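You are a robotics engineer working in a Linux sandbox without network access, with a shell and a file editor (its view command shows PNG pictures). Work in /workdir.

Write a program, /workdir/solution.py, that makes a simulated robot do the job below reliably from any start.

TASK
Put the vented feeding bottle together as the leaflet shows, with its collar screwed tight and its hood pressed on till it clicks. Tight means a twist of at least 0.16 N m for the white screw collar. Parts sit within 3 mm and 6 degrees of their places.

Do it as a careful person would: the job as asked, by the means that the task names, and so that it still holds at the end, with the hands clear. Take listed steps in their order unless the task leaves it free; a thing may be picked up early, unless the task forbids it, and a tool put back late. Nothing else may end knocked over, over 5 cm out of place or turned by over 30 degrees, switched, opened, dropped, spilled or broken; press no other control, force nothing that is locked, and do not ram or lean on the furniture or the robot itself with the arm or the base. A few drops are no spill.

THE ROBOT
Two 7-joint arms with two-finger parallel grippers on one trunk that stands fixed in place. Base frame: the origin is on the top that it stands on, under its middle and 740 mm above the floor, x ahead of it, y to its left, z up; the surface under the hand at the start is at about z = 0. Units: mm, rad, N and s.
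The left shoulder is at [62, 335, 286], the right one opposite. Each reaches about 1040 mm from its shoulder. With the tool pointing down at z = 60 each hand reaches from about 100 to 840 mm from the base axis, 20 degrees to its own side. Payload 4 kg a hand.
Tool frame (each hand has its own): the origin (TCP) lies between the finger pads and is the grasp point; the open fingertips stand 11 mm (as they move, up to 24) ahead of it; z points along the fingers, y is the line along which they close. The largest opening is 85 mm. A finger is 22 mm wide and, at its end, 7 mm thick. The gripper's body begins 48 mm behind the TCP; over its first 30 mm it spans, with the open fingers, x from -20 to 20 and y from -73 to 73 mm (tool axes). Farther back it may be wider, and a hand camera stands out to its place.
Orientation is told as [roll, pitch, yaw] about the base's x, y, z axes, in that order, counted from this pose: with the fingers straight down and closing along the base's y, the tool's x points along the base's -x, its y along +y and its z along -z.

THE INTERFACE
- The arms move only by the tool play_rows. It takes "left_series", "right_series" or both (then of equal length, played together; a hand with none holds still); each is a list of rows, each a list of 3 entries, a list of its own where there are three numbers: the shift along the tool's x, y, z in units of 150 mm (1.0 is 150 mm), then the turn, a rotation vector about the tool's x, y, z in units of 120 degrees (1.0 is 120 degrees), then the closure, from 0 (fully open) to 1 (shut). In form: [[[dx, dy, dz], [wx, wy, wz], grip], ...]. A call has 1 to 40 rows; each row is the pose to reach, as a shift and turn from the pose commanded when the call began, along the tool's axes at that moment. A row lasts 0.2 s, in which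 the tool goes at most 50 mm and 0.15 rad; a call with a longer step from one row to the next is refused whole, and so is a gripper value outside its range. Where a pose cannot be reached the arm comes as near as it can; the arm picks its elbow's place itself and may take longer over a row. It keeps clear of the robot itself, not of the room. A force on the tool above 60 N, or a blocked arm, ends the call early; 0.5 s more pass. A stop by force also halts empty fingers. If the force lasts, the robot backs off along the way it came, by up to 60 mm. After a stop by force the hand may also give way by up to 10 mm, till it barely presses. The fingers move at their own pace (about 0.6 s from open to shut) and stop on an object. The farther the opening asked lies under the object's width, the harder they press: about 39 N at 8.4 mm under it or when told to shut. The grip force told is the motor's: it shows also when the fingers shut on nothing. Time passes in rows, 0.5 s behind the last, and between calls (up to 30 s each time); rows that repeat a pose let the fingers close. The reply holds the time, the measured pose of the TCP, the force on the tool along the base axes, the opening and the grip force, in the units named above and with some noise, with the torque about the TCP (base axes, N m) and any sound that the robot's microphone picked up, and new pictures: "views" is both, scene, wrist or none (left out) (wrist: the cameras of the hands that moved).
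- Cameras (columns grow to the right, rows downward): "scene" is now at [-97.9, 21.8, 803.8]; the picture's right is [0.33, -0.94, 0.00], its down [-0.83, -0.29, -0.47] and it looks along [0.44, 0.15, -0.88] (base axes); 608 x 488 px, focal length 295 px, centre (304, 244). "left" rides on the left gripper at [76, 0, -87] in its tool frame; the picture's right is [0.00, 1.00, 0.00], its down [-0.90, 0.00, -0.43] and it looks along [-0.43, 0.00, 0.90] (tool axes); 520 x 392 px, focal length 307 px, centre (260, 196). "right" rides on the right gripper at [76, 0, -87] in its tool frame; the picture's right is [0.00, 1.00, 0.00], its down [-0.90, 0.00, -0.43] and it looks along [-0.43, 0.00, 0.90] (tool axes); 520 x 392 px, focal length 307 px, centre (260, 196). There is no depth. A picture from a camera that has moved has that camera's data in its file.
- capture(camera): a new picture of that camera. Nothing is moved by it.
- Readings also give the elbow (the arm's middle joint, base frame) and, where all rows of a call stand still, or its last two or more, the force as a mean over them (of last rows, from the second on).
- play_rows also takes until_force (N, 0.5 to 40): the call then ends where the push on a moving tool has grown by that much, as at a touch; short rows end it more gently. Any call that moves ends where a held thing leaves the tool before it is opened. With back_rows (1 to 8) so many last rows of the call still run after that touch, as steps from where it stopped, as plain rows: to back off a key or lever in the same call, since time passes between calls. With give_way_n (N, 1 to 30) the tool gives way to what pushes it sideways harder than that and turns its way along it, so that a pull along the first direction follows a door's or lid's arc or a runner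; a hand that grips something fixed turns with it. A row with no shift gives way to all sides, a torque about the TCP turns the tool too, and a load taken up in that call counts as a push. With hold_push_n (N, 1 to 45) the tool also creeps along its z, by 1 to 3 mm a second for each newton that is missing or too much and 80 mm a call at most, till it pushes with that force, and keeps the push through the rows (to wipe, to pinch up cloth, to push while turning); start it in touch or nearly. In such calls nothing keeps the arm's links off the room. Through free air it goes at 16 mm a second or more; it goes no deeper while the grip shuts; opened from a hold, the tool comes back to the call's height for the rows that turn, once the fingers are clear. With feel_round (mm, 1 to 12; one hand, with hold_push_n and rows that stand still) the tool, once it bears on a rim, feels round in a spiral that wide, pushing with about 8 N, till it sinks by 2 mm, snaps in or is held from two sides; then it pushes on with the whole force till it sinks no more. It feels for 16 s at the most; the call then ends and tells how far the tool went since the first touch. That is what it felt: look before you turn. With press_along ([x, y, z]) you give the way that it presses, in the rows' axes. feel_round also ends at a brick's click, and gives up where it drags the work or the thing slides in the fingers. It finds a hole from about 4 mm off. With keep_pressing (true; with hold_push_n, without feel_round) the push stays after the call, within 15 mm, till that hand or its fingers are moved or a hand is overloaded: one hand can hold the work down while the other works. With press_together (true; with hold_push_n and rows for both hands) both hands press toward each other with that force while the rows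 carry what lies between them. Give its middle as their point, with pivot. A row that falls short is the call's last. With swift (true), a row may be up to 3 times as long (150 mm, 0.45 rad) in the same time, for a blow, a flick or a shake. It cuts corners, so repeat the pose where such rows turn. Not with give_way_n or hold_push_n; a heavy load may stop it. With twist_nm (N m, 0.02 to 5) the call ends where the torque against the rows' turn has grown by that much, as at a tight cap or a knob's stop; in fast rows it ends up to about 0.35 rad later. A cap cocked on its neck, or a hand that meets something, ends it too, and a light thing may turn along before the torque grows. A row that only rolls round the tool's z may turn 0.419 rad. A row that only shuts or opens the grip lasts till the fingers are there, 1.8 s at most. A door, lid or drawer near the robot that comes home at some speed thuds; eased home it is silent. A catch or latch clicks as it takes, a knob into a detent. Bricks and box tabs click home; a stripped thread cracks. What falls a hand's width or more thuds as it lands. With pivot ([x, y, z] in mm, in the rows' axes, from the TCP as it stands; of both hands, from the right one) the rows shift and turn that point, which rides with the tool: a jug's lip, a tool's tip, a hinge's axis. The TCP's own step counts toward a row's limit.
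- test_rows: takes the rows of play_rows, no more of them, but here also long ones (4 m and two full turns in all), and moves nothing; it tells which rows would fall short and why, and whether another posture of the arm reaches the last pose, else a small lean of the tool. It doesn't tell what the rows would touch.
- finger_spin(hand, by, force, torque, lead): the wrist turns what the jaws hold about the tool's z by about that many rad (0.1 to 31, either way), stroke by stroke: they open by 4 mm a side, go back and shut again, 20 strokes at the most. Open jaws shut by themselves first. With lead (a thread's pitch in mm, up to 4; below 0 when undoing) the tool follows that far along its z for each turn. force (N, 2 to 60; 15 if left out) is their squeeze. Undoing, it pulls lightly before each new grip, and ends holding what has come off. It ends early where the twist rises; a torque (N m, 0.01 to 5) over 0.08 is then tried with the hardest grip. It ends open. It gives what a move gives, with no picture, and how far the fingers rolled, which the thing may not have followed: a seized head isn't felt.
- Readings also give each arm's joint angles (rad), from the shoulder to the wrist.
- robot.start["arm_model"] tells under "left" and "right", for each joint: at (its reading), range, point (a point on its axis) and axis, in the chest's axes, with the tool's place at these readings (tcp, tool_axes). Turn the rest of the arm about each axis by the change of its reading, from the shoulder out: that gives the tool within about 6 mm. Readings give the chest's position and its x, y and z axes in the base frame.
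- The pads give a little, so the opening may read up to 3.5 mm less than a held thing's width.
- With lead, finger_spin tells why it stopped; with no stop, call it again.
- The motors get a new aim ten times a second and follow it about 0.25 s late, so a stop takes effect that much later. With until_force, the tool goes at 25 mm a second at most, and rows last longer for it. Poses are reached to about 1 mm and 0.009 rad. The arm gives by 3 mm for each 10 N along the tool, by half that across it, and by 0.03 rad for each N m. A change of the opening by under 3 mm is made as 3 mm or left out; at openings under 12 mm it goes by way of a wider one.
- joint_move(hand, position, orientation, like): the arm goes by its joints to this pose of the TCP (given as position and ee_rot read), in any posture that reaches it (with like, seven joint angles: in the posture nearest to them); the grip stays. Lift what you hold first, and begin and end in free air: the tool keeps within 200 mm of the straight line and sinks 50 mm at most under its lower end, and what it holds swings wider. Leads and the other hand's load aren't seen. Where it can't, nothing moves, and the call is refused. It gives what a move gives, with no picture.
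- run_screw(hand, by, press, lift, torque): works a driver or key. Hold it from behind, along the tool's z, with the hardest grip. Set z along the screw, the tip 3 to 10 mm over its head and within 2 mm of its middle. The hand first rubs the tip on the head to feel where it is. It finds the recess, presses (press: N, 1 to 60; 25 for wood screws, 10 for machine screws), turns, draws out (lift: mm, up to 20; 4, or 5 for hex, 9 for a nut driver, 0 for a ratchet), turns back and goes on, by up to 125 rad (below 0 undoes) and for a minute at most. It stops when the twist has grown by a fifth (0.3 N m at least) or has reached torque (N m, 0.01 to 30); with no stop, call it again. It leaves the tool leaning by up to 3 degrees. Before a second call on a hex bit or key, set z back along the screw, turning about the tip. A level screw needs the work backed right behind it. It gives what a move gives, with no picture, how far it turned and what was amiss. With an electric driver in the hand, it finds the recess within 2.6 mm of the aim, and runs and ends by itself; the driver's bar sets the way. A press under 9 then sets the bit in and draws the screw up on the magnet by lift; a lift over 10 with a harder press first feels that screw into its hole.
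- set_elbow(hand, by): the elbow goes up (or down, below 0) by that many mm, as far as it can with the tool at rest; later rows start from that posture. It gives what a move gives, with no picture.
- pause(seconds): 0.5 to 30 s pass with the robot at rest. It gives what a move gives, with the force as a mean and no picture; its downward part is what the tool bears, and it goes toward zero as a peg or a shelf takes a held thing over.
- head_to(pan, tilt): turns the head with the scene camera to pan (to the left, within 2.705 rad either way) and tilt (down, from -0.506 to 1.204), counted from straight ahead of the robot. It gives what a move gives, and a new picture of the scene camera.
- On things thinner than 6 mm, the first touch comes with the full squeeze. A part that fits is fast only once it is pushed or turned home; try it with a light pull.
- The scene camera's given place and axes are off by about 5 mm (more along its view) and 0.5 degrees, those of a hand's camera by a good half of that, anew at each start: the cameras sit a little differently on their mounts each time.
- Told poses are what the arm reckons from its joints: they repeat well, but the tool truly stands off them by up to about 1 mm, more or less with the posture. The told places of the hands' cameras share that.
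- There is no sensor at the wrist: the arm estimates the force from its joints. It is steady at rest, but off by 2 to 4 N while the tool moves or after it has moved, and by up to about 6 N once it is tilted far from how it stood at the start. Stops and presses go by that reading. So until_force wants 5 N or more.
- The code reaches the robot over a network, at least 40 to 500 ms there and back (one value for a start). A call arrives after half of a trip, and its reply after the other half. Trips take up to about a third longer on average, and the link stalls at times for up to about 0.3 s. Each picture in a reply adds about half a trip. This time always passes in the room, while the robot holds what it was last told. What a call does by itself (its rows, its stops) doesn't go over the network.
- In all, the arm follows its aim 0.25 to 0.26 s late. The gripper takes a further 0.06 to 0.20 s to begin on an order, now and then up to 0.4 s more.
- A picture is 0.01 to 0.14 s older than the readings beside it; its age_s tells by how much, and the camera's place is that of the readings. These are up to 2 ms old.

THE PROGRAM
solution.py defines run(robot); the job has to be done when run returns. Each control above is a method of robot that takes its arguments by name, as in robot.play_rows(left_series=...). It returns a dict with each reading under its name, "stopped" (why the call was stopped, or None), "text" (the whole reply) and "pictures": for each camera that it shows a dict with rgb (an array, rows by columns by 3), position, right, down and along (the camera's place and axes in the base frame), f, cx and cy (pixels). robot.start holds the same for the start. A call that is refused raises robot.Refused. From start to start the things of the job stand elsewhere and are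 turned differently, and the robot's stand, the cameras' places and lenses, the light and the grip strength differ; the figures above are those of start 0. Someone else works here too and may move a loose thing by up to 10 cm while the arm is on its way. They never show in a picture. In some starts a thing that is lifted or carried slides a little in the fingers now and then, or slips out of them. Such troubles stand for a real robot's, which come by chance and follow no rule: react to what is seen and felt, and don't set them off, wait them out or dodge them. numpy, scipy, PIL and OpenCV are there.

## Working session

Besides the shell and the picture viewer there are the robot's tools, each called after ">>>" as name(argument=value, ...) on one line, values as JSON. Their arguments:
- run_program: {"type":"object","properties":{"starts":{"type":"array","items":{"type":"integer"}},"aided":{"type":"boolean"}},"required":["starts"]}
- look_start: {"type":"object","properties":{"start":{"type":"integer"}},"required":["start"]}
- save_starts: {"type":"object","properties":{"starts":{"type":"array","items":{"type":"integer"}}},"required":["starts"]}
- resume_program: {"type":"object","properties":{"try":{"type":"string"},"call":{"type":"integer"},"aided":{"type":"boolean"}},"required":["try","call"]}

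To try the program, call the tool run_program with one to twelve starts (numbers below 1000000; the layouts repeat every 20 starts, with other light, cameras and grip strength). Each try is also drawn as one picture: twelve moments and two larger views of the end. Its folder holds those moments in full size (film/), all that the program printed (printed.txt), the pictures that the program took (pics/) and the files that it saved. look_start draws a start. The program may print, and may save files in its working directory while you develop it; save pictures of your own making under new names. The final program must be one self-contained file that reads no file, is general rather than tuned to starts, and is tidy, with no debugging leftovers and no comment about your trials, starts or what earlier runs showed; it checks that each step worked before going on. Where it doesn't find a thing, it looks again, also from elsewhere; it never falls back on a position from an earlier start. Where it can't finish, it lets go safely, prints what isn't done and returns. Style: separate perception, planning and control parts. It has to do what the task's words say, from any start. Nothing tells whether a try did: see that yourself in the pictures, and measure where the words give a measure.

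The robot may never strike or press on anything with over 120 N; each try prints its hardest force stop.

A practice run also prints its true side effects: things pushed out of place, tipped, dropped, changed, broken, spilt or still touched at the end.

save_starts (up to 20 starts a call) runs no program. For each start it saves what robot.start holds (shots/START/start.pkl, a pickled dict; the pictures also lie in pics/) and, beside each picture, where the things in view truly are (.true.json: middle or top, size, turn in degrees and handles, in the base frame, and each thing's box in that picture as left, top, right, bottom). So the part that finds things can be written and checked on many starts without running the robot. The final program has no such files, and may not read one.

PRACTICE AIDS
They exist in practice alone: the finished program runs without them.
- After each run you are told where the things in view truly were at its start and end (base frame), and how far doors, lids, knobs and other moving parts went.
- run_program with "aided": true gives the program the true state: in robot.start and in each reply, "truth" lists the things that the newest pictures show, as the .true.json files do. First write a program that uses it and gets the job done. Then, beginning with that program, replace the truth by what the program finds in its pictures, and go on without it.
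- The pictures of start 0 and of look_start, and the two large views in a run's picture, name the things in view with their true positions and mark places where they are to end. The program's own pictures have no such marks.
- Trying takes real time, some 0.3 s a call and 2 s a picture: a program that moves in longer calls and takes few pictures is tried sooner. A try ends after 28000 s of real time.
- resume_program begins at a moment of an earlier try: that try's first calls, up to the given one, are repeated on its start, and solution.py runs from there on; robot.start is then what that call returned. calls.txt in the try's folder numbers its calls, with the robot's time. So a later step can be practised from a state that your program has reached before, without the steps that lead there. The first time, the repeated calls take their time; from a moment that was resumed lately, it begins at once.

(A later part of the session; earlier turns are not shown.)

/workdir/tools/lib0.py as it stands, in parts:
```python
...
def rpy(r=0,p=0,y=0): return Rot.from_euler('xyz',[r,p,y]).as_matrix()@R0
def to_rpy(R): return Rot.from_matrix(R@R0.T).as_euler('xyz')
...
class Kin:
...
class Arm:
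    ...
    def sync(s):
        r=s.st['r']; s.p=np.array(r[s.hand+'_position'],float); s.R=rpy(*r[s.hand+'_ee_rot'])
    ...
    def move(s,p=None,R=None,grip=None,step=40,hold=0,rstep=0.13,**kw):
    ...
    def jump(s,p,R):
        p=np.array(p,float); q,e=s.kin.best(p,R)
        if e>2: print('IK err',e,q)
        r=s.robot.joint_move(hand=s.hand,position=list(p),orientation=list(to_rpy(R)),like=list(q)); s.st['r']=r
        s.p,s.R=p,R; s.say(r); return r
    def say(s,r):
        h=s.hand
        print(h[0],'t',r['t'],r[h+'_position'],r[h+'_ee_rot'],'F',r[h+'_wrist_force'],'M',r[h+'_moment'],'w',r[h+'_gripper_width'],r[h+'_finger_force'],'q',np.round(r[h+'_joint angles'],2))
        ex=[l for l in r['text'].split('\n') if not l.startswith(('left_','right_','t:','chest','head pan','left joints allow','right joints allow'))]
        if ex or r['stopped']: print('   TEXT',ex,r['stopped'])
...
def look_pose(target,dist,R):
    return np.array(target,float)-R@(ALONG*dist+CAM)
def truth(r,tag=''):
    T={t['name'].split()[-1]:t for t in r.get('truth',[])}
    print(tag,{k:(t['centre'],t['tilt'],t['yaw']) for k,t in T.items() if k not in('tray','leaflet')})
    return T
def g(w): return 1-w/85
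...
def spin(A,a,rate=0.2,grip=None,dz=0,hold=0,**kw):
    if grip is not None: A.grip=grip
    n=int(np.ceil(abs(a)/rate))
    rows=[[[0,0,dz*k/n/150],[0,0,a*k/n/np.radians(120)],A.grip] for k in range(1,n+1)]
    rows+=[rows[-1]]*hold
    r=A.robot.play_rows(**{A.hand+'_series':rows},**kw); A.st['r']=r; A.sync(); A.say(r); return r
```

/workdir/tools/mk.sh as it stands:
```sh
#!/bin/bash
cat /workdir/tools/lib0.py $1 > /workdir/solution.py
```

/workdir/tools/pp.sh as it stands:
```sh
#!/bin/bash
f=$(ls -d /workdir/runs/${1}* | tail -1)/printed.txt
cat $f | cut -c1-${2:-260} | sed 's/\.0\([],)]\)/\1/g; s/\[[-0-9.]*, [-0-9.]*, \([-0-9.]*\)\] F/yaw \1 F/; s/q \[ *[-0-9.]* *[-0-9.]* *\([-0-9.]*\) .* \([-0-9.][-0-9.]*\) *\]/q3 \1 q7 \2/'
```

>>> resume_program(try="007_start0", call=39, aided=true)

```text
start 0: the program ran to its end; ended at 177 s after 51 calls; force stops 0; side effects: feeder collar is still touched; picture: runs/010_start0/film.png
truly, at the start (base frame, mm): wide-neck feeding bottle middle [239.0, 134.0, 63.0], turned -76.0 degrees; blue vent tube middle [266.0, 330.0, 65.0], turned -88.0 degrees; green vent plug middle [254.0, 260.0, 13.0], turned -88.0 degrees; yellow latex teat middle [282.0, -1.0, 25.0], turned -122.0 degrees; white screw collar middle [274.0, -76.0, 21.0], turned -122.0 degrees; blue teat hood middle [210.0, -116.0, 25.0], turned -122.0 degrees; feeding bottle leaflet middle [561.0, 109.0, 133.0], turned -73.0 degrees; teat parts tray middle [259.0, -66.0, 7.0], turned -122.0 degrees; vent parts tray middle [257.0, 295.0, 32.0], turned -88.0 degrees
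truly, at the end (base frame, mm): wide-neck feeding bottle middle [240.0, 135.0, 63.0], turned -97.0 degrees; blue vent tube middle [240.0, 135.0, 73.0], turned -112.0 degrees; yellow latex teat middle [239.0, 134.0, 157.0], turned 25.0 degrees; white screw collar middle [239.0, 135.0, 132.0], turned 17.0 degrees; blue teat hood middle [208.0, -128.0, 25.0], turned -108.0 degrees; vent parts tray middle [257.0, 295.0, 32.0], turned -88.0 degrees; teat parts tray middle [259.0, -67.0, 7.0], turned -122.0 degrees; feeding bottle leaflet middle [561.0, 109.0, 133.0], turned -73.0 degrees
32.0], 0, 103.0)}
r t 160.8 [240.4, 136.7, 143.7] [-0.002, 0.007, -2.33] F [0.9, -2.5, 13.6] M [0.13, 0.11, -0.02] w 57.3 38.7 q [ 1.2   0.6   0.    1.57 -0.    0.96 -0.38]
       {'bottle': ([241.0, 137.0, 62.0], 0, -95.0), 'teat': ([241.0, 136.0, 157.0], 0, 93.0), 'collar': ([241.0, 137.0, 132.0], 0, 85.0)}
r t 162.5 [240.4, 136.7, 143.8] [-0.004, 0.007, -2.63] F [-0.1, -2.4, 15.6] M [0.1, -0.04, 0.27] w 57.3 39.2 q [ 1.25  0.61  0.08  1.57 -0.06  0.96 -0.64]
       {'bottle': ([241.0, 137.0, 62.0], 0, -96.0), 'teat': ([241.0, 136.0, 157.0], 0, 76.0), 'collar': ([241.0, 137.0, 132.0], 0, 68.0)}
r t 164.1 [240.4, 136.8, 143.7] [-0.002, 0.005, -2.925] F [0.2, -0.6, 14.7] M [-0.18, -0.14, 0.05] w 57.3 38.7 q [ 1.3   0.61  0.16  1.57 -0.11  0.97 -0.89]
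       {'bottle': ([241.0, 137.0, 62.0], 0, -96.0), 'teat': ([241.0, 136.0, 157.0], 0, 59.0), 'collar': ([241.0, 137.0, 132.0], 0, 51.0)}
r t 165.8 [240.3, 137.0, 143.5] [-0.002, 0.005, 3.054] F [0.1, -2.2, 16.3] M [0.2, -0.37, 0.13] w 57.3 38.6 q [ 1.35  0.61  0.24  1.57 -0.16  0.97 -1.15]
       {'bottle': ([241.0, 137.0, 62.0], 0, -96.0), 'teat': ([241.0, 136.0, 157.0], 0, 42.0), 'collar': ([241.0, 137.0, 132.0], 0, 34.0)}
r t 167.5 [240.3, 136.9, 143.4] [-0.003, 0.001, 2.756] F [-0.5, -1.9, 15.3] M [0.03, -0.04, 0.07] w 57.3 38.1 q [ 1.4   0.62  0.31  1.57 -0.22  0.98 -1.4 ]
       {'bottle': ([241.0, 137.0, 62.0], 0, -97.0), 'teat': ([240.0, 136.0, 157.0], 0, 24.0), 'collar': ([241.0, 137.0, 132.0], 0, 17.0)}
r t 168.3 [240.0, 136.4, 143.5] [-0.005, 0.001, 2.754] F [0.3, 0.2, 3.2] M [0.33, -0.12, 0.02] w 57.3 38.3 q [ 1.4   0.61  0.32  1.58 -0.22  0.98 -1.4 ]
r t 169.5 [239.9, 134.3, 141.7] [0.007, 0.002, 2.754] F [0.4, -0.6, -0.1] M [0.16, -0.16, 0.1] w 72.0 0.1 q [ 1.4   0.62  0.31  1.57 -0.22  0.99 -1.4 ]
r t 172.5 [240.3, 134.9, 140.7] [-0.002, -0.002, -0.831] F [-0.1, -0.3, -0.4] M [-0.11, -0.14, 0.05] w 72.0 0.0 q [ 0.73  0.77 -0.82  1.55  0.61  1.1   0.62]
r t 174.4 [239.9, 134.9, 140.8] [-0.002, -0.002, -0.833] F [0.8, -0.1, -0.5] M [0.05, -0.14, -0.02] w 72.0 0.2 q [ 1.04  0.63 -0.25  1.56  0.18  0.97  0.96]
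   TEXT ['right hand out of reach, approached as far as the arm can: row 1'] None
r t 175.6 [238.8, 134.2, 145.5] [-0.002, -0.002, -0.833] F [0.3, -0.4, -0.7] M [0.08, -0.15, 0.11] w 72.0 0.0 q [ 1.04  0.62 -0.26  1.56  0.18  0.98  0.96]
r t 177.3 [239.0, 134.4, 145.5] [-0.002, -0.002, -0.833] F [0.4, -0.5, -0.5] M [0.13, -0.13, 0.01] w 57.6 39.1 q [ 1.04  0.62 -0.26  1.56  0.18  0.98  0.96]
```

```bash
cd /workdir; tools/pp.sh 010
```

```text
r t 86.0 [239.4, 133.1, 156.1] yaw -2.829 F [1.1, -0.9, 1] M [0.04, 0.04, 0.03] w 57.0 34.8 q3 0.21 q7 -0.77
   TEXT ["stopped in row 9 (right hand): the force on the tool changed by as much as was asked; the commanded pose now lies on the row's line, as far along as the tool got"] stopped in row 9 (right hand): the force on the tool changed by as much as was asked; 
       {'bottle': ([240, 133, 63], 0, -76), 'teat': ([240, 133, 157], 3, -122), 'collar': ([240, 133, 137], 0, -30), 'hood': ([208, -128, 25], 0, -108)}
r t 88.9 [239.2, 135.1, 155.2] yaw 2.258 F [-0.7, -2.5, 15.3] M [-0.09, 0.01, 0.16] w 56.3 34.9 q3 0.51 q7 -1.8
r t 89.7 [238.9, 134.6, 155.3] yaw 2.257 F [0.6, 0.1, 3.1] M [0.18, -0.09, 0.08] w 56.3 34.9 q3 0.51 q7 -1.8
r t 90.9 [238.8, 132.5, 153.5] yaw 2.257 F [0.4, -0.3, 0.2] M [0.02, -0.16, 0.18] w 72.3 0.1 q3 0.51 q7 -1.8
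r t 94.2 [239.6, 132.6, 153.5] yaw -0.824 F [0.8, -0.6, 0.7] M [-0.01, -0.19, 0.07] w 72.3 0.1 q3 -0.92 q7 0.58
r t 96.3 [238.8, 133.1, 153.7] yaw -0.829 F [-0.7, -0.2, -0.5] M [0.01, -0.16, -0.12] w 72.3 0.0 q3 -0.21 q7 1.
   TEXT ['right hand out of reach, approached as far as the arm can: row 1'] None
r t 97.5 [239.7, 134.5, 147.8] yaw -0.829 F [-0.1, -0.7, 0.1] M [0.06, -0.1, 0.07] w 72.3 0.0 q3 -0.21 q7 1.
r t 99.2 [239.5, 134, 147.9] yaw -0.829 F [0.3, -0.1, 0.2] M [0.01, -0.16, 0.24] w 57.3 39.0 q3 -0.2 q7 0.99
r t 104.1 [240, 136.4, 146.4] yaw 2.857 F [-2.3, -0.5, 14.9] M [-0.39, -0.31, 0.03] w 57.3 38.9 q3 0.44 q7 -1.23
       {'bottle': ([240, 137, 62], 0, -87), 'teat': ([240, 136, 157], 4, -134), 'collar': ([240, 136, 135], 0, 113), 'hood': ([208, -128, 25], 0, -108)}
r t 105.0 [240.2, 135.5, 146.6] yaw 2.857 F [-0.2, 0.7, 1.8] M [-0.03, -0.35, -0.04] w 57.3 38.4 q3 0.44 q7 -1.23
r t 106.0 [239.6, 134.4, 144.5] yaw 2.856 F [0.1, -0.5, 0] M [-0.15, -0.16, 0.04] w 72.0 0.0 q3 0.44 q7 -1.24
r t 108.8 [239.8, 134.3, 144.9] yaw -0.826 F [0.3, -0.4, -0.3] M [-0.13, -0.11, 0.09] w 72.0 0.0 q3 -0.87 q7 0.6
r t 110.6 [239.5, 134.7, 144.8] yaw -0.829 F [0.6, -1, 0.6] M [0.23, -0.05, 0.07] w 72.0 0.1 q3 -0.36 q7 0.9
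   TEXT ['right hand out of reach, approached as far as the arm can: row 1'] None
r t 111.8 [239.7, 134.3, 147.4] yaw -0.829 F [0.3, -1.1, -0.5] M [0.12, -0.03, 0.04] w 72.0 0.0 q3 -0.36 q7 0.9
r t 113.5 [239.9, 134.5, 147.5] yaw -0.829 F [0.5, -0.9, -0.5] M [0.07, -0.01, -0.01] w 57.0 39.3 q3 -0.36 q7 0.9
r t 118.4 [239.9, 137.2, 145.4] yaw 2.859 F [-2.1, -0.4, 15.4] M [0.11, -0.17, 0.15] w 57.0 38.3 q3 0.3 q7 -1.31
       {'bottle': ([241, 137, 63], 0, -90), 'teat': ([241, 136, 157], 4, -137), 'collar': ([241, 137, 134], 0, -35), 'hood': ([208, -128, 25], 0, -108)}
r t 119.3 [240, 135.7, 145.7] yaw 2.859 F [-0.4, 0.9, 2.2] M [0.2, -0.15, 0.09] w 57.0 37.9 q3 0.3 q7 -1.3
r t 120.3 [239.5, 133.6, 142.5] yaw 2.859 F [0.4, 0.2, -0.8] M [-0.13, -0.17, 0.06] w 73.0 0.0 q3 0.3 q7 -1.31
r t 123.0 [240.7, 134.8, 142.5] yaw -0.824 F [-0.8, -1.8, -0.2] M [0.13, -0.28, 0.1] w 73.0 0.0 q3 -0.93 q7 0.56
r t 125.1 [239.5, 134.2, 142.6] yaw -0.829 F [0.4, 0, -0.9] M [-0.06, -0.23, 0.13] w 73.0 0.0 q3 -0.3 q7 0.93
   TEXT ['right hand out of reach, approached as far as the arm can: row 1'] None
r t 126.4 [239.9, 134, 145.9] yaw -0.829 F [1, 0.4, -2] M [0.12, 0.05, -0.05] w 73.0 0.1 q3 -0.3 q7 0.93
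r t 128.1 [239.9, 134.8, 146.4] yaw -0.829 F [0.4, 0.6, -0.9] M [0.05, -0.2, 0.09] w 56.3 38.4 q3 -0.3 q7 0.93
r t 129.7 [240.5, 135.8, 145.7] yaw -1.127 F [-0.3, -3.1, 15.1] M [-0.15, 0.01, 0] w 56.3 38.2 q3 -0.23 q7 0.68
       {'bottle': ([241, 136, 62], 0, -91), 'teat': ([240, 135, 157], 3, -137), 'collar': ([241, 136, 134], 0, -52)}
r t 131.4 [240.7, 135.8, 145.5] yaw -1.428 F [-1.1, -2.4, 15.2] M [-0.36, -0.13, -0.09] w 56.3 38.5 q3 -0.16 q7 0.43
       {'bottle': ([241, 136, 62], 0, -91), 'teat': ([241, 135, 157], 3, -137), 'collar': ([241, 136, 134], 0, -69)}
r t 133.0 [240.5, 136.3, 145.4] yaw -1.726 F [0.5, -3.1, 14.1] M [0.01, 0.16, -0.03] w 56.3 38.2 q3 -0.08 q7 0.17
       {'bottle': ([241, 136, 62], 0, -91), 'teat': ([240, 135, 157], 3, -137), 'collar': ([241, 136, 134], 0, -86)}
r t 134.7 [240.9, 136.6, 145.1] yaw -2.026 F [0.8, -3.3, 16.2] M [0.11, 0.26, 0.03] w 56.3 38.4 q3 -0. q7 -0.09
       {'bottle': ([241, 137, 62], 0, -91), 'teat': ([241, 136, 157], 3, -138), 'collar': ([241, 137, 133], 0, -103)}
r t 136.3 [241.1, 136.6, 145] yaw -2.326 F [0.2, -1.5, 14.3] M [0.15, -0.05, 0.09] w 56.3 38.2 q3 0.07 q7 -0.34
       {'bottle': ([241, 137, 62], 0, -91), 'teat': ([241, 136, 157], 3, -138), 'collar': ([241, 137, 133], 0, -120)}
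r t 138.0 [241.1, 136.6, 144.8] yaw -2.627 F [-0.1, -1, 14.1] M [-0.01, -0.16, 0.16] w 56.3 38.1 q3 0.15 q7 -0.6
       {'bottle': ([241, 137, 62], 0, -92), 'teat': ([241, 136, 157], 3, -151), 'collar': ([241, 137, 133], 0, -137)}
r t 139.7 [240.9, 136.6, 144.7] yaw -2.925 F [-0.1, -2.5, 14.8] M [0.13, -0.1, 0.12] w 56.3 38.4 q3 0.23 q7 -0.86
       {'bottle': ([241, 137, 62], 0, -92), 'teat': ([240, 136, 157], 3, -168), 'collar': ([241, 137, 133], 0, -154)}
r t 141.3 [241.2, 136.6, 144.6] yaw 3.053 F [0.2, -0.1, 13.4] M [-0.16, -0.08, 0.09] w 56.3 38.0 q3 0.3 q7 -1.11
       {'bottle': ([241, 137, 62], 0, -92), 'teat': ([241, 136, 157], 2, 175), 'collar': ([241, 137, 133], 0, -172)}
r t 143.0 [241.3, 136.6, 144.5] yaw 2.756 F [0.5, -0.6, 15.4] M [-0.13, -0.03, -0.08] w 56.3 38.3 q3 0.38 q7 -1.36
       {'bottle': ([241, 137, 62], 0, -93), 'teat': ([241, 137, 157], 2, 158), 'collar': ([242, 137, 133], 0, 171)}
r t 143.8 [241.1, 135.4, 144.5] yaw 2.756 F [2, 1.2, 3.1] M [0.05, -0.08, 0.04] w 56.3 38.1 q3 0.38 q7 -1.36
r t 144.8 [239.9, 134.8, 142.9] yaw 2.756 F [-0.1, -0.1, -0.3] M [-0.13, -0.14, 0.12] w 72.3 0.0 q3 0.38 q7 -1.37
r t 147.6 [240.4, 134.3, 142.5] yaw -0.829 F [0.8, -0.2, -0.4] M [-0.15, 0.08, 0.04] w 72.3 0.2 q3 -0.95 q7 0.54
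r t 149.5 [239.4, 134.4, 142.9] yaw -0.829 F [1.2, -0.2, -0.1] M [-0.02, -0.17, 0.02] w 72.3 0.0 q3 -0.38 q7 0.89
   TEXT ['right hand out of reach, approached as far as the arm can: row 1'] None
r t 150.7 [239.5, 134.4, 145] yaw -0.829 F [1.5, 0.5, 0.2] M [-0.14, 0.08, -0.07] w 72.3 0.0 q3 -0.38 q7 0.89
r t 152.4 [239.6, 134.5, 145.2] yaw -0.829 F [1.4, 0.5, 0.1] M [-0.11, 0.06, -0.09] w 57.3 39.0 q3 -0.38 q7 0.89
r t 154.0 [240.5, 135.8, 144.6] yaw -1.132 F [0.6, -4.7, 14.9] M [-0.05, -0.14, 0.21] w 57.3 38.6 q3 -0.3 q7 0.63
       {'bottle': ([241, 136, 62], 0, -94), 'teat': ([240, 136, 157], 1, 142), 'collar': ([240, 136, 133], 0, 154)}
r t 155.8 [240.6, 135.7, 144.4] yaw -1.43 F [-0.7, -2.6, 14.6] M [-0.16, -0.46, 0.14] w 57.3 38.6 q3 -0.23 q7 0.39
       {'bottle': ([241, 136, 62], 0, -94), 'teat': ([241, 136, 157], 1, 125), 'collar': ([241, 136, 132], 0, 137)}
r t 157.5 [240.1, 136.6, 144.1] yaw -1.728 F [-0.4, -3.7, 14.3] M [0.22, -0.18, 0.13] w 57.3 38.4 q3 -0.15 q7 0.13
       {'bottle': ([240, 136, 63], 0, -94), 'teat': ([240, 137, 157], 1, 108), 'collar': ([240, 137, 132], 0, 120)}
r t 159.2 [240.3, 136.7, 143.9] yaw -2.026 F [0.4, -2.5, 15.6] M [0.04, 0.19, 0.1] w 57.3 38.4 q3 -0.07 q7 -0.12
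       {'bottle': ([241, 136, 62], 0, -95), 'teat': ([241, 137, 157], 0, 106), 'collar': ([240, 137, 132], 0, 103)}
r t 160.8 [240.4, 136.7, 143.7] yaw -2.33 F [0.9, -2.5, 13.6] M [0.13, 0.11, -0.02] w 57.3 38.7 q3 0. q7 -0.38
       {'bottle': ([241, 137, 62], 0, -95), 'teat': ([241, 136, 157], 0, 93), 'collar': ([241, 137, 132], 0, 85)}
r t 162.5 [240.4, 136.7, 143.8] yaw -2.63 F [-0.1, -2.4, 15.6] M [0.1, -0.04, 0.27] w 57.3 39.2 q3 0.08 q7 -0.64
       {'bottle': ([241, 137, 62], 0, -96), 'teat': ([241, 136, 157], 0, 76), 'collar': ([241, 137, 132], 0, 68)}
r t 164.1 [240.4, 136.8, 143.7] yaw -2.925 F [0.2, -0.6, 14.7] M [-0.18, -0.14, 0.05] w 57.3 38.7 q3 0.16 q7 -0.89
       {'bottle': ([241, 137, 62], 0, -96), 'teat': ([241, 136, 157], 0, 59), 'collar': ([241, 137, 132], 0, 51)}
r t 165.8 [240.3, 137, 143.5] yaw 3.054 F [0.1, -2.2, 16.3] M [0.2, -0.37, 0.13] w 57.3 38.6 q3 0.24 q7 -1.15
       {'bottle': ([241, 137, 62], 0, -96), 'teat': ([241, 136, 157], 0, 42), 'collar': ([241, 137, 132], 0, 34)}
r t 167.5 [240.3, 136.9, 143.4] yaw 2.756 F [-0.5, -1.9, 15.3] M [0.03, -0.04, 0.07] w 57.3 38.1 q3 0.31 q7 -1.4
       {'bottle': ([241, 137, 62], 0, -97), 'teat': ([240, 136, 157], 0, 24), 'collar': ([241, 137, 132], 0, 17)}
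r t 168.3 [240, 136.4, 143.5] yaw 2.754 F [0.3, 0.2, 3.2] M [0.33, -0.12, 0.02] w 57.3 38.3 q3 0.32 q7 -1.4
r t 169.5 [239.9, 134.3, 141.7] yaw 2.754 F [0.4, -0.6, -0.1] M [0.16, -0.16, 0.1] w 72.0 0.1 q3 0.31 q7 -1.4
r t 172.5 [240.3, 134.9, 140.7] yaw -0.831 F [-0.1, -0.3, -0.4] M [-0.11, -0.14, 0.05] w 72.0 0.0 q3 -0.82 q7 0.62
r t 174.4 [239.9, 134.9, 140.8] yaw -0.833 F [0.8, -0.1, -0.5] M [0.05, -0.14, -0.02] w 72.0 0.2 q3 -0.25 q7 0.96
   TEXT ['right hand out of reach, approached as far as the arm can: row 1'] None
r t 175.6 [238.8, 134.2, 145.5] yaw -0.833 F [0.3, -0.4, -0.7] M [0.08, -0.15, 0.11] w 72.0 0.0 q3 -0.26 q7 0.96
r t 177.3 [239, 134.4, 145.5] yaw -0.833 F [0.4, -0.5, -0.5] M [0.13, -0.13, 0.01] w 57.6 39.1 q3 -0.26 q7 0.96
```

```bash
cd /workdir; tail -1 runs/010_start0/calls.txt; cat >> tools/lib0.py <<'E'
def quiet(A): A.say=lambda r:None
def line(r,h='right'):
    T={t['name'].split()[-1]:t for t in r.get('truth',[])}
    ex=[l[:150] for l in r['text'].split('\n') if not l.startswith(('left_','right_','t:','chest','head pan','left joints allow','right joints allow'))]
    print('z',r[h+'_position'][2],'yaw %.0f'%np.degrees(r[h+'_ee_rot'][2]),'Fz',r[h+'_wrist_force'][2],'Mz',r[h+'_moment'][2],'w',r[h+'_gripper_width'],' '.join('%s:%d/%d/%d'%(k,t['centre'][2],t['tilt'],t['yaw']) for k,t in T.items() if k in('bottle','collar','teat','hood')),ex or '')
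E
cat > tmp/e8.py <<'E'
def run(robot):
    st={'r':robot.start}
    A=Arm(robot,'right',st); A.grip=1; quiet(A)
    def regrip(a,z):
        spin(A,0.001,dz=-7)
        A.move(grip=g(72))
        spin(A,-a,0.3)
        r=robot.set_elbow(hand='right',by=200); st['r']=r; A.sync(); A.say(r)
        A.move([239.5,134.5,z],hold=2)
        A.move(grip=1)
    for k,F in enumerate((15,30)):
        for i in range(13):
            r=spin(A,0.2,rate=0.1,hold_push_n=F,hold=2,views='wrist'); line(r)
        regrip(2.6,144)
E
tools/mk.sh tmp/e8.py
```

```text
90 177.3 s play_rows
```

>>> resume_program(try="010_start0", call=90, aided=true)

```text
start 0: the program ran to its end; ended at 235 s after 38 calls; force stops 0; side effects: feeder collar is still touched; picture: runs/011_start0/film.png
truly, at the start (base frame, mm): wide-neck feeding bottle middle [239.0, 134.0, 63.0], turned -76.0 degrees; blue vent tube middle [266.0, 330.0, 65.0], turned -88.0 degrees; green vent plug middle [254.0, 260.0, 13.0], turned -88.0 degrees; yellow latex teat middle [282.0, -1.0, 25.0], turned -122.0 degrees; white screw collar middle [274.0, -76.0, 21.0], turned -122.0 degrees; blue teat hood middle [210.0, -116.0, 25.0], turned -122.0 degrees; feeding bottle leaflet middle [561.0, 109.0, 133.0], turned -73.0 degrees; teat parts tray middle [259.0, -66.0, 7.0], turned -122.0 degrees; vent parts tray middle [257.0, 295.0, 32.0], turned -88.0 degrees
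truly, at the end (base frame, mm): wide-neck feeding bottle middle [236.0, 136.0, 63.0], turned 60.0 degrees; blue vent tube middle [237.0, 136.0, 73.0], turned 61.0 degrees; yellow latex teat middle [237.0, 136.0, 156.0], turned -119.0 degrees; white screw collar middle [237.0, 136.0, 131.0], turned 112.0 degrees; blue teat hood middle [208.0, -128.0, 25.0], turned -108.0 degrees; vent parts tray middle [257.0, 295.0, 32.0], turned -88.0 degrees; teat parts tray middle [259.0, -67.0, 7.0], turned -122.0 degrees; feeding bottle leaflet middle [561.0, 109.0, 133.0], turned -73.0 degrees
z 144.4 yaw -82 Fz 13.7 Mz 0.1 w 57.6 bottle:62/0/-101 teat:156/0/-9 collar:131/0/-17 hood:25/0/-108 
z 144.3 yaw -93 Fz 14.5 Mz 0.11 w 57.6 bottle:62/0/-102 teat:156/0/-20 collar:131/0/-29 hood:25/0/-108 
z 144.2 yaw -105 Fz 13.9 Mz 0.07 w 57.6 bottle:62/0/-108 teat:156/0/-32 collar:131/0/-40 hood:25/0/-108 
z 144.2 yaw -116 Fz 14.2 Mz -0.03 w 57.6 bottle:62/0/-118 teat:156/0/-43 collar:131/0/-51 hood:25/0/-108 
z 144.0 yaw -128 Fz 15.1 Mz 0.02 w 57.6 bottle:62/0/-129 teat:156/0/-55 collar:131/0/-63 hood:25/0/-108 
z 144.1 yaw -139 Fz 15.6 Mz 0.02 w 57.6 bottle:62/0/-140 teat:156/0/-66 collar:131/0/-74 hood:25/0/-108 
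z 144.1 yaw -151 Fz 16.0 Mz 0.34 w 57.6 bottle:62/0/-152 teat:156/0/-77 collar:131/0/-86 hood:25/0/-108 
z 144.1 yaw -162 Fz 15.1 Mz 0.25 w 57.6 bottle:62/0/-163 teat:156/0/-89 collar:131/0/-97 hood:25/0/-108 
z 144.2 yaw -173 Fz 14.9 Mz 0.07 w 57.6 bottle:62/0/-174 teat:156/0/-100 collar:131/0/-108 hood:25/0/-108 
z 144.2 yaw 175 Fz 16.2 Mz 0.03 w 57.6 bottle:62/0/174 teat:156/0/-112 collar:131/0/-120 hood:25/0/-108 
z 144.2 yaw 163 Fz 14.5 Mz -0.02 w 57.6 bottle:62/0/163 teat:156/0/-123 collar:131/0/-132 hood:25/0/-108 
z 141.8 yaw -59 Fz 26.9 Mz 0.07 w 57.6 bottle:63/1/154 teat:156/1/-133 collar:131/1/-142 hood:25/0/-108 
z 136.8 yaw -71 Fz 28.5 Mz 0.03 w 56.0 bottle:62/0/152 teat:156/0/-138 collar:131/0/-146 hood:25/0/-108 
z 136.5 yaw -82 Fz 31.0 Mz 0.16 w 56.0 bottle:62/0/145 teat:156/0/-149 collar:131/0/-157 hood:25/0/-108 
z 136.6 yaw -93 Fz 29.5 Mz 0.25 w 56.0 bottle:62/0/136 teat:156/0/-160 collar:131/0/-169 hood:25/0/-108 
z 136.5 yaw -105 Fz 29.6 Mz 0.0 w 56.0 bottle:62/0/125 teat:156/0/-172 collar:131/0/180 hood:25/0/-108 
z 136.3 yaw -116 Fz 28.7 Mz 0.16 w 56.0 bottle:62/0/114 teat:156/0/177 collar:131/0/169 hood:25/0/-108 
z 136.2 yaw -127 Fz 30.7 Mz 0.12 w 56.0 bottle:62/0/103 teat:156/0/166 collar:131/0/157 hood:25/0/-108 
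z 136.2 yaw -139 Fz 28.1 Mz 0.16 w 56.0 bottle:62/0/92 teat:156/0/154 collar:131/0/146 hood:25/0/-108 
z 135.9 yaw -150 Fz 28.8 Mz 0.19 w 56.0 bottle:62/0/81 teat:156/0/143 collar:131/0/135 hood:25/0/-108 
z 135.4 yaw -162 Fz 29.6 Mz 0.16 w 56.0 bottle:62/0/71 teat:156/0/132 collar:131/0/124 hood:25/0/-108 
z 134.6 yaw -173 Fz 31.3 Mz 0.16 w 56.0 bottle:62/0/60 teat:156/0/121 collar:131/0/112 hood:25/0/-108 
z 133.7 yaw 175 Fz 30.1 Mz 0.06 w 56.3 bottle:62/0/49 teat:156/0/109 collar:131/0/101 hood:25/0/-108 
z 133.5 yaw 164 Fz 29.4 Mz 0.2 w 56.3 bottle:62/0/38 teat:156/0/98 collar:131/0/90 hood:25/0/-108
```

```bash
cd /workdir; cat > tmp/e9.py <<'E'
def run(robot):
    st={'r':robot.start}
    A=Arm(robot,'right',st); A.grip=1; quiet(A)
    def regrip(z):
        spin(A,0.001,dz=-7)
        A.move(grip=g(72))
        a=(-0.83-to_rpy(A.R)[2])%(2*np.pi)
        if a<4: spin(A,-a,0.3)
        r=robot.set_elbow(hand='right',by=200); st['r']=r; A.sync(); A.say(r)
        A.move([239.5,134.5,z],hold=2)
        A.move(grip=1)
    for F,tws in ((10,(0.1,0.15,0.2,0.25)),(20,(0.15,0.2,0.25,0.3,0.4)),(28,(0.2,0.3,0.4,0.5))):
        for tw in tws:
            r=spin(A,0.001,hold_push_n=F,hold=5)
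            r=spin(A,1.6,rate=0.05,hold_push_n=F,twist_nm=tw,views='wrist'); print(F,tw,end=' '); line(r)
            regrip(144)
E
tools/mk.sh tmp/e9.py
```

```text
(no output)
```

>>> resume_program(try="010_start0", call=90, aided=true)

```text
start 0: the program ran to its end; ended at 356 s after 104 calls; force stops 0; side effects: none; picture: runs/012_start0/film.png
truly, at the start (base frame, mm): wide-neck feeding bottle middle [239.0, 134.0, 63.0], turned -76.0 degrees; blue vent tube middle [266.0, 330.0, 65.0], turned -88.0 degrees; green vent plug middle [254.0, 260.0, 13.0], turned -88.0 degrees; yellow latex teat middle [282.0, -1.0, 25.0], turned -122.0 degrees; white screw collar middle [274.0, -76.0, 21.0], turned -122.0 degrees; blue teat hood middle [210.0, -116.0, 25.0], turned -122.0 degrees; feeding bottle leaflet middle [561.0, 109.0, 133.0], turned -73.0 degrees; teat parts tray middle [259.0, -66.0, 7.0], turned -122.0 degrees; vent parts tray middle [257.0, 295.0, 32.0], turned -88.0 degrees
truly, at the end (base frame, mm): wide-neck feeding bottle middle [327.0, 191.0, 29.0], turned -171.0 degrees; blue vent tube middle [329.0, 181.0, 28.0], turned -171.0 degrees; yellow latex teat middle [342.0, 99.0, 28.0], turned -171.0 degrees; white screw collar middle [338.0, 123.0, 29.0], turned -171.0 degrees; blue teat hood middle [208.0, -128.0, 25.0], turned -108.0 degrees; vent parts tray middle [261.0, 334.0, 32.0], turned -84.0 degrees; teat parts tray middle [259.0, -67.0, 7.0], turned -122.0 degrees; feeding bottle leaflet middle [561.0, 109.0, 133.0], turned -73.0 degrees
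10 0.1 z 144.9 yaw -51 Fz 0.5 Mz 0.04 w 57.6 bottle:63/0/-96 teat:157/0/22 collar:132/0/14 hood:25/0/-108 ['stopped in row 3 (right hand): the torque grew by the amount asked; the commanded pose is now the measured one']
10 0.15 z 143.3 yaw -139 Fz 10.4 Mz 0.09 w 57.9 bottle:62/0/-165 teat:156/0/-69 collar:131/0/-76 hood:25/0/-108 
10 0.2 z 143.5 yaw -72 Fz -0.2 Mz 0.02 w 57.9 bottle:63/0/-171 teat:156/0/-76 collar:131/0/-101 hood:25/0/-108 ['stopped in row 11 (right hand): the torque grew by the amount asked; the commanded pose is now the measured one']
10 0.25 z 144.0 yaw -139 Fz 10.3 Mz 0.13 w 57.6 bottle:62/0/103 teat:156/0/-163 collar:131/0/167 hood:25/0/-108 
20 0.15 z 143.8 yaw -53 Fz 2.4 Mz 0.0 w 57.6 bottle:63/0/97 teat:156/0/-168 collar:131/0/162 hood:25/0/-108 ['stopped in row 3 (right hand): the torque grew by the amount asked; the commanded pose is now the measured one']
20 0.2 z 144.2 yaw -64 Fz 0.6 Mz 0.03 w 57.9 bottle:63/0/85 teat:156/0/177 collar:131/0/147 hood:25/0/-108 ['stopped in row 7 (right hand): the torque grew by the amount asked; the commanded pose is now the measured one']
20 0.25 z 144.1 yaw -55 Fz 0.5 Mz 0.01 w 56.0 bottle:63/0/80 teat:156/0/170 collar:131/0/140 hood:25/0/-108 ['stopped in row 4 (right hand): the torque grew by the amount asked; the commanded pose is now the measured one']
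20 0.3 z 143.2 yaw -72 Fz 2.4 Mz 0.14 w 57.3 bottle:63/0/58 teat:156/0/147 collar:131/0/117 hood:25/0/-108 ['stopped in row 11 (right hand): the torque grew by the amount asked; the commanded pose is now the measured one']
20 0.4 z 142.4 yaw -139 Fz 20.0 Mz 0.15 w 56.0 bottle:63/1/-30 teat:156/1/56 collar:131/1/26 hood:25/0/-108 
28 0.2 z 140.2 yaw -50 Fz 0.8 Mz 0.05 w 57.9 bottle:64/2/-17 teat:157/2/70 collar:132/2/40 hood:25/0/-108 ['stopped in row 2 (right hand): the torque grew by the amount asked; the commanded pose is now the measured one']
28 0.3 z 128.1 yaw -139 Fz 28.0 Mz 0.14 w 57.0 bottle:63/1/-94 teat:156/1/-8 collar:131/1/-38 hood:25/0/-108 
28 0.4 z 108.3 yaw -107 Fz -1.1 Mz -0.03 w 0.0 bottle:63/0/-47 teat:156/0/51 collar:131/0/-6 hood:25/0/-108 ['stopped in row 23 (right hand): the held thing left the tool; the commanded pose is now the measured one']
28 0.5 z 61.4 yaw -139 Fz 0.0 Mz 0.07 w 0.0 bottle:29/90/-172 teat:28/90/-171 collar:29/90/-171 hood:25/0/-108
```

```bash
cd /workdir; cat > tmp/e10.py <<'E'
def run(robot):
    st={'r':robot.start}
    A=Arm(robot,'right',st); B=Arm(robot,'left',st)
    A.jump([420,-200,330],rpy(0,0,np.pi))
    R=rpy(0,-(np.pi/2-0.446),-np.pi/2)
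    B.jump(look_pose([420,-200,420],330,R),R)
    robot.capture(camera='left')
    A.move(R=rpy(0,0,-np.pi/2)); robot.capture(camera='left')
    A.move(grip=g(50),hold=3); robot.capture(camera='left')
    A.move([420,-400,330],rpy(0,0,np.pi))
    R=rpy(0,-(np.radians(60)-0.446),np.radians(-150))
    B.jump(look_pose([0,0,150],520,R),R)
    robot.capture(camera='left')
E
tools/mk.sh tmp/e10.py
```

```text
(no output)
```

>>> run_program(starts=[16], aided=true)

```text
start 16: the program ran to its end; ended at 35 s after 10 calls; force stops 0; side effects: none; picture: runs/013_start16/film.png
truly, at the start (base frame, mm): wide-neck feeding bottle middle [221.0, 40.0, 63.0], turned -84.0 degrees; blue vent tube middle [197.0, 237.0, 65.0], turned -81.0 degrees; green vent plug middle [193.0, 166.0, 13.0], turned -81.0 degrees; yellow latex teat middle [240.0, -91.0, 25.0], turned -100.0 degrees; white screw collar middle [261.0, -164.0, 21.0], turned -100.0 degrees; blue teat hood middle [216.0, -225.0, 25.0], turned -100.0 degrees; feeding bottle leaflet middle [567.0, -114.0, 133.0], turned -93.0 degrees; vent parts tray middle [192.0, 201.0, 32.0], turned -81.0 degrees; teat parts tray middle [243.0, -161.0, 7.0], turned -100.0 degrees
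truly, at the end (base frame, mm): wide-neck feeding bottle middle [221.0, 40.0, 63.0], turned -84.0 degrees; blue vent tube middle [197.0, 237.0, 65.0], turned -81.0 degrees; green vent plug middle [193.0, 166.0, 13.0], turned -81.0 degrees; yellow latex teat middle [240.0, -91.0, 25.0], turned -100.0 degrees; white screw collar middle [261.0, -164.0, 21.0], turned -100.0 degrees; blue teat hood middle [216.0, -225.0, 25.0], turned -100.0 degrees; vent parts tray middle [192.0, 201.0, 32.0], turned -81.0 degrees; feeding bottle leaflet middle [567.0, -114.0, 133.0], turned -93.0 degrees; teat parts tray middle [243.0, -161.0, 7.0], turned -100.0 degrees
r t 9.1 [419.6, -199.6, 329.6] [0.004, -0.003, -3.138] F [-0.2, 0.3, 0.6] M [-0.04, 0.05, 0.24] w 85.3 0.0 q [ 0.29  0.18 -0.07  1.58  0.01  1.38 -0.36]
l t 21.1 [420.2, 19.0, 450.6] [0.0, -1.124, -1.57] F [-1.7, 0.6, -1.3] M [-0.24, -0.02, 0.43] w 85.3 0.0 q [ 0.03  0.17 -0.07  1.78 -1.17  1.32 -1.26]
r t 24.9 [419.7, -199.7, 329.9] [0.0, 0.003, -1.571] F [-0.3, 0.5, 2.2] M [0.02, 0.0, 0.24] w 85.3 0.1 q [ 0.18  0.18 -0.19  1.58  0.03  1.38  1.19]
r t 27.2 [419.6, -199.5, 329.8] [0.0, 0.003, -1.573] F [-0.3, 0.5, 2.2] M [0.01, -0.01, 0.25] w 49.9 0.0 q [ 0.18  0.18 -0.19  1.58  0.03  1.38  1.19]
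r t 30.9 [420.3, -400.9, 329.6] [-0.003, -0.001, 3.138] F [-0.8, 1.5, 1.8] M [-0.33, 0.04, 0.08] w 49.9 0.0 q [-0.07  0.14  0.16  1.63 -0.02  1.37  0.22]
l t 34.2 [293.5, 169.4, 381.1] [0.003, -0.599, -2.617] F [0.6, -0.7, 0.9] M [-0.13, 0.18, 0.04] w 85.3 0.0 q [ 0.18  0.2  -0.01  1.57 -0.39  1.83 -0.72]
```

```bash
cd /workdir; cat > tmp/ov.py <<'E'
import sys,json,glob,numpy as np,cv2
sys.path.insert(0,'tools')
from lib0 import *
P=sorted(glob.glob('runs/013*/pics/*left.png'))[1:]
poses=[([420,-200,330],rpy(0,0,np.pi)),([420,-200,330],rpy(0,0,-np.pi/2)),([420,-200,330],rpy(0,0,-np.pi/2)),None]
out=[]
for f,po in zip(P,poses):
    c=json.load(open(f[:-3]+'json')); im=cv2.imread(f); im=cv2.convertScaleAbs(im,alpha=1.5); S=1.5; im=cv2.resize(im,None,fx=S,fy=S,interpolation=cv2.INTER_CUBIC)
    def pr(X):
        d=np.array(X)-c['position']; z=d@c['along']; return (int(S*(c['cx']+c['f']*(d@c['right'])/z)),int(S*(c['cy']+c['f']*(d@c['down'])/z)))
    if po:
        p,R=po; ax=0 if f==P[0] else 1
        for a in range(-100,101,20):
            for b in range(-200,21,20):
                v=np.zeros(3); v[ax]=a; v[2]=b
                cv2.circle(im,pr(p+R@v),2 if (a%100 or b%100) else 4,(0,0,255) if a and b else (0,255,0),-1)
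    else:
        for z in range(0,401,50):
            for x in range(-100,101,50): cv2.circle(im,pr([x,0,z]),2,(0,0,255) if x else (0,255,0),-1)
    out.append(cv2.rotate(im,cv2.ROTATE_180))
cv2.imwrite('tmp/a.png',np.vstack([np.hstack(out[:2]),np.hstack(out[2:4])]))
E
python3 tmp/ov.py
```

```text
(no output)
```

View /workdir/tmp/a.png

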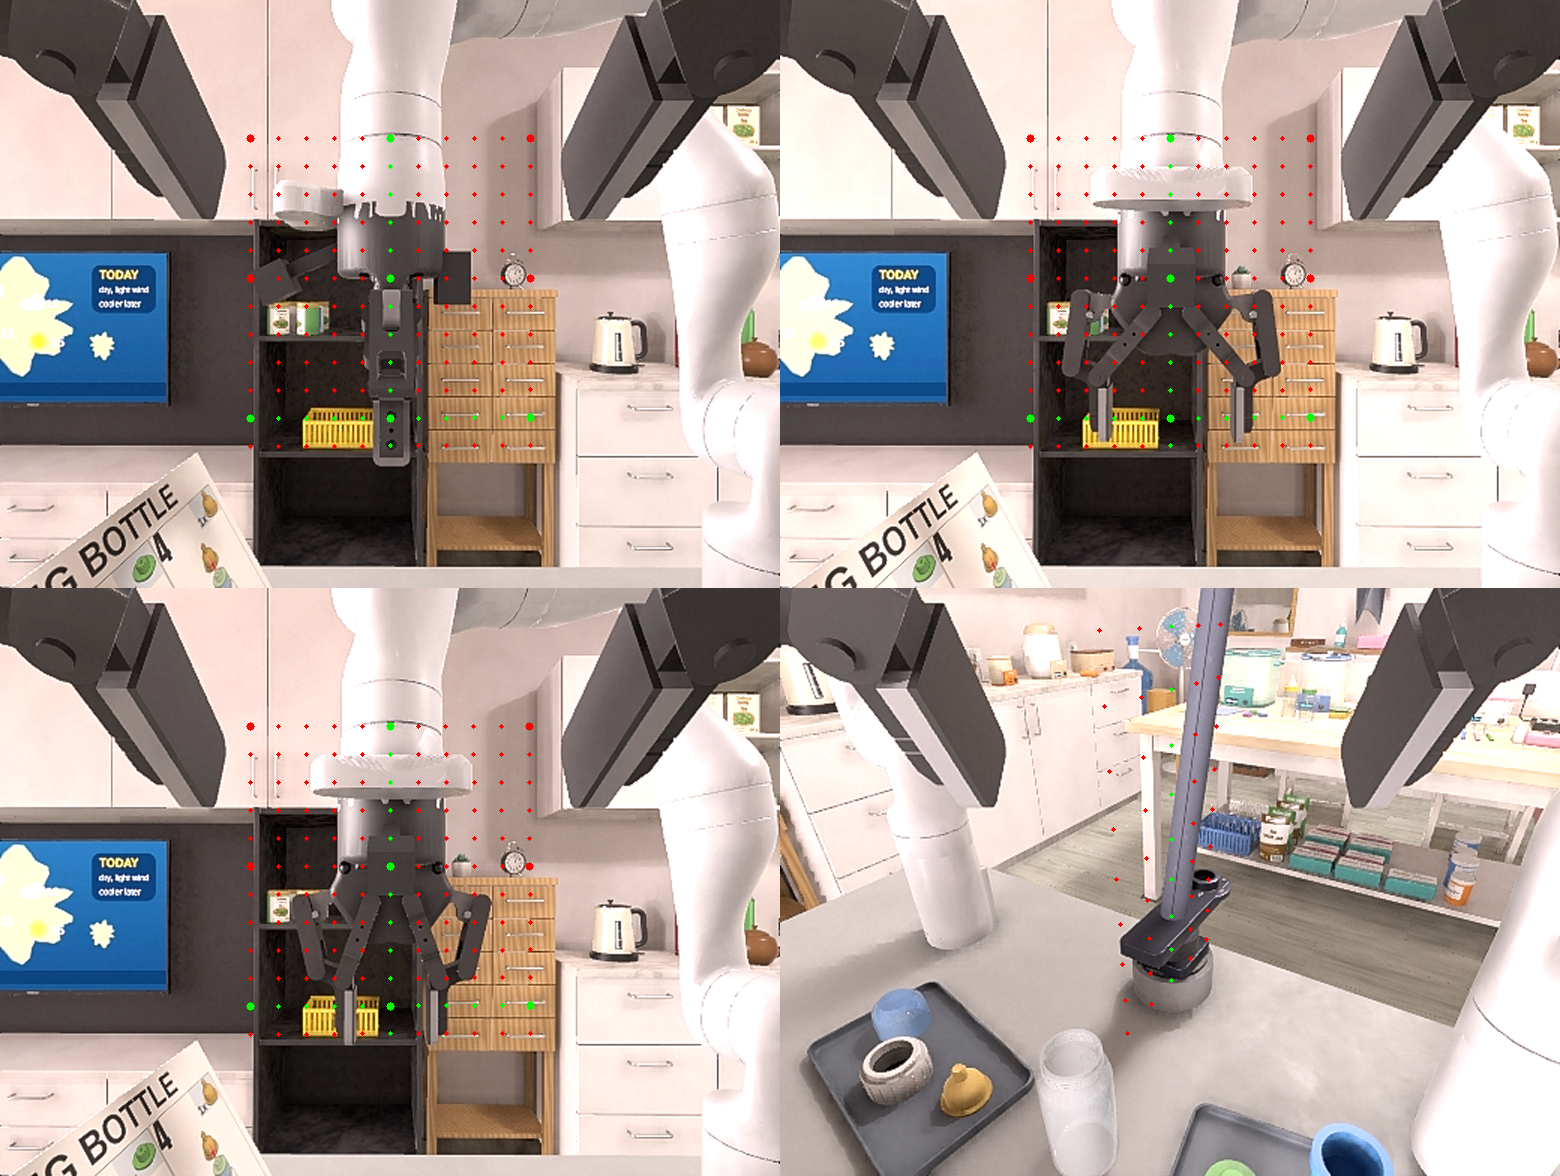

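```bash
cd /workdir; cat > tmp/e11.py <<'E'
def run(robot):
    st={'r':robot.start}
    A=Arm(robot,'right',st); B=Arm(robot,'left',st); quiet(A); quiet(B)
    T={'bottle':[239,134],'teat':[282,-1],'collar':[274,-76],'hood':[210,-116]}
    xy=lambda n,z: np.array(T[n]+[z],float)
    A.move(xy('teat',210),rpy(0,0,np.pi+.1),grip=g(40))
    A.move(xy('teat',90),hold=2)
    A.move(xy('teat',57),step=20,hold=2)
    for w in (12,8,4): r=A.move(grip=g(w),hold=3,views='wrist'); line(r); print(r['right_finger_force'])
    r=A.move(xy('teat',215),step=25,hold=2,views='wrist'); line(r)
    r=A.move(xy('bottle',215),step=25,hold=2,views='wrist'); line(r)
    r=A.move(xy('bottle',180),step=4,until_force=6,views='wrist'); line(r)
    r=A.move(grip=g(40),views='wrist'); line(r)
    r=A.move(xy('bottle',230),hold=2,views='wrist'); truth(r,'teat done')
    A.move(xy('collar',230),rpy(0,0,np.radians(145)),grip=g(72))
    A.move(xy('collar',90),hold=2,views='wrist')
    r=A.move(xy('collar',32),step=20,hold=2,views='wrist'); line(r)
    r=A.move(grip=1,views='wrist'); line(r)
    r=A.move(xy('collar',220),step=25,hold=2)
    r=A.move(xy('bottle',220),rpy(0,0,np.radians(230)),step=25)
    r=A.move(R=rpy(0,0,np.radians(300)),hold=2,views='wrist'); truth(r)
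    r=A.move(xy('bottle',175),step=10,hold=2,views='wrist')
    r=A.move(xy('bottle',135),step=3,until_force=6,views='wrist'); line(r); truth(r)
    for k in range(5):
        r=spin(A,2.3,hold_push_n=10,hold=1,views='wrist'); line(r); z=r['right_position'][2]
        spin(A,0.001,dz=-5)
        A.move(grip=g(72))
        spin(A,-2.3,0.3)
        r=robot.set_elbow(hand='right',by=200); st['r']=r; A.sync()
        A.move(xy('bottle',z),hold=2)
        if k<4: A.move(grip=1)
    r=A.move(xy('bottle',220),hold=2,views='wrist'); truth(r)
    e=np.radians(30); az=np.radians(70); u=np.array([np.cos(az),np.sin(az),0])
    R=rpy(0,-(np.pi/2-e),az+np.pi)
    K=Kin(pickle.load(open('/workdir/shots/0/start.pkl','rb')),'left') if False else None
    r=B.move(xy('bottle',300)+u*120,R,step=30); print(r['text'])
    r=B.move(xy('bottle',75)+u*55,step=30,views='wrist'); print(r['left_position'],r['left_joint angles'])
E
tools/mk.sh tmp/e11.py
```

```text
(no output)
```

>>> resume_program(try="006_start0", call=21, aided=true)

```text
start 0: the program ran to its end; ended at 162 s after 57 calls; force stops 0; side effects: none; picture: runs/014_start0/film.png
truly, at the start (base frame, mm): wide-neck feeding bottle middle [239.0, 134.0, 63.0], turned -76.0 degrees; blue vent tube middle [266.0, 330.0, 65.0], turned -88.0 degrees; green vent plug middle [254.0, 260.0, 13.0], turned -88.0 degrees; yellow latex teat middle [282.0, -1.0, 25.0], turned -122.0 degrees; white screw collar middle [274.0, -76.0, 21.0], turned -122.0 degrees; blue teat hood middle [210.0, -116.0, 25.0], turned -122.0 degrees; feeding bottle leaflet middle [561.0, 109.0, 133.0], turned -73.0 degrees; teat parts tray middle [259.0, -66.0, 7.0], turned -122.0 degrees; vent parts tray middle [257.0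, 295.0, 32.0], turned -88.0 degrees
truly, at the end (base frame, mm): wide-neck feeding bottle middle [240.0, 134.0, 63.0], turned -95.0 degrees; blue vent tube middle [240.0, 134.0, 73.0], turned -101.0 degrees; yellow latex teat middle [240.0, 134.0, 156.0], turned -131.0 degrees; white screw collar middle [240.0, 134.0, 132.0], turned 100.0 degrees; blue teat hood middle [210.0, -116.0, 25.0], turned -122.0 degrees; vent parts tray middle [257.0, 295.0, 32.0], turned -88.0 degrees; teat parts tray middle [259.0, -67.0, 7.0], turned -122.0 degrees; feeding bottle leaflet middle [561.0, 109.0, 133.0], turned -73.0 degrees
tle:63/0/-76 teat:156/0/-120 collar:21/0/-122 hood:25/0/-122 
 {'bottle': ([239.0, 134.0, 63.0], 0, -76.0), 'tube': ([239.0, 135.0, 73.0], 0, -88.0), 'plug': ([239.0, 135.0, 136.0], 0, -87.0), 'teat': ([238.0, 135.0, 156.0], 0, -120.0), 'collar': ([240.0, 133.0, 208.0], 1, 38.0), 'hood': ([210.0, -116.0, 25.0], 0, -122.0)}
z 165.5 yaw -60 Fz -0.7 Mz 0.08 w 57.3 bottle:63/0/-76 teat:156/0/-120 collar:154/1/39 hood:25/0/-122 ["stopped in row 6 (right hand): the force on the tool changed by as much as was asked; the commanded pose now lies on the row's line, as far along as t"]
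 {'bottle': ([239.0, 134.0, 63.0], 0, -76.0), 'tube': ([239.0, 134.0, 73.0], 0, -88.0), 'plug': ([239.0, 134.0, 136.0], 0, -87.0), 'teat': ([239.0, 134.0, 156.0], 0, -120.0), 'collar': ([240.0, 133.0, 154.0], 1, 39.0), 'hood': ([210.0, -116.0, 25.0], 0, -122.0)}
z 147.6 yaw 168 Fz 10.5 Mz 0.1 w 57.3 bottle:62/0/-81 teat:156/1/-115 collar:136/0/-93 hood:25/0/-122 
z 146.9 yaw 168 Fz 8.7 Mz 0.01 w 57.9 bottle:62/0/-86 teat:156/1/-121 collar:135/0/135 hood:25/0/-122 
z 145.1 yaw 169 Fz 11.0 Mz 0.01 w 56.0 bottle:63/0/-89 teat:156/1/-125 collar:134/0/4 hood:25/0/-122 
z 143.6 yaw 168 Fz 10.2 Mz 0.05 w 57.9 bottle:62/0/-93 teat:156/1/-129 collar:133/0/-128 hood:25/0/-122 
z 142.4 yaw 168 Fz 11.1 Mz 0.13 w 57.3 bottle:62/0/-95 teat:156/1/-131 collar:132/0/100 hood:25/0/-122 
 {'bottle': ([240.0, 134.0, 63.0], 0, -95.0), 'tube': ([240.0, 134.0, 73.0], 0, -101.0), 'plug': ([239.0, 134.0, 136.0], 1, -99.0), 'teat': ([240.0, 134.0, 156.0], 1, -131.0), 'collar': ([240.0, 134.0, 132.0], 0, 100.0), 'hood': ([210.0, -116.0, 25.0], 0, -122.0)}
t: 159.4
left_position: [279.8, 246.4, 299.7]
left_ee_rot: [-0.01, -1.047, -1.916]
left_wrist_force: [-1.1, -1.0, -2.5]
left_moment: [0.03, -0.01, -0.3]
left_gripper_width: 85.1
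left_finger_force: 0.1
left_joint angles: [-0.504, 0.339, -0.012, 2.047, -0.609, 1.653, -0.48]
left_elbow: [179.2, 402.1, 683.0]
right_position: [238.7, 133.9, 219.8]
right_ee_rot: [-0.002, -0.003, -1.052]
right_wrist_force: [0.8, -0.3, -0.4]
right_moment: [0.1, -0.1, 0.0]
right_gripper_width: 72.0
right_finger_force: 0.0
right_joint angles: [0.965, 0.553, -0.387, 1.44, 0.216, 1.194, 0.709]
right_elbow: [189.0, -153.0, 645.0]
left joints allow a turn about the tool's z of: [6.109, -2.793]
chest position: [-0.0, 0.0, 285.9]
chest axes: [[1.0, 0.0, 0.0], [0.0, 1.0, 0.0], [0.0, 0.0, 1.0]]
head pan, tilt: [0.337, 1.084]
[257.4, 185.7, 75.2] [-0.44, 0.922, -0.11, 2.3, -0.846, 0.934, -0.003]
```

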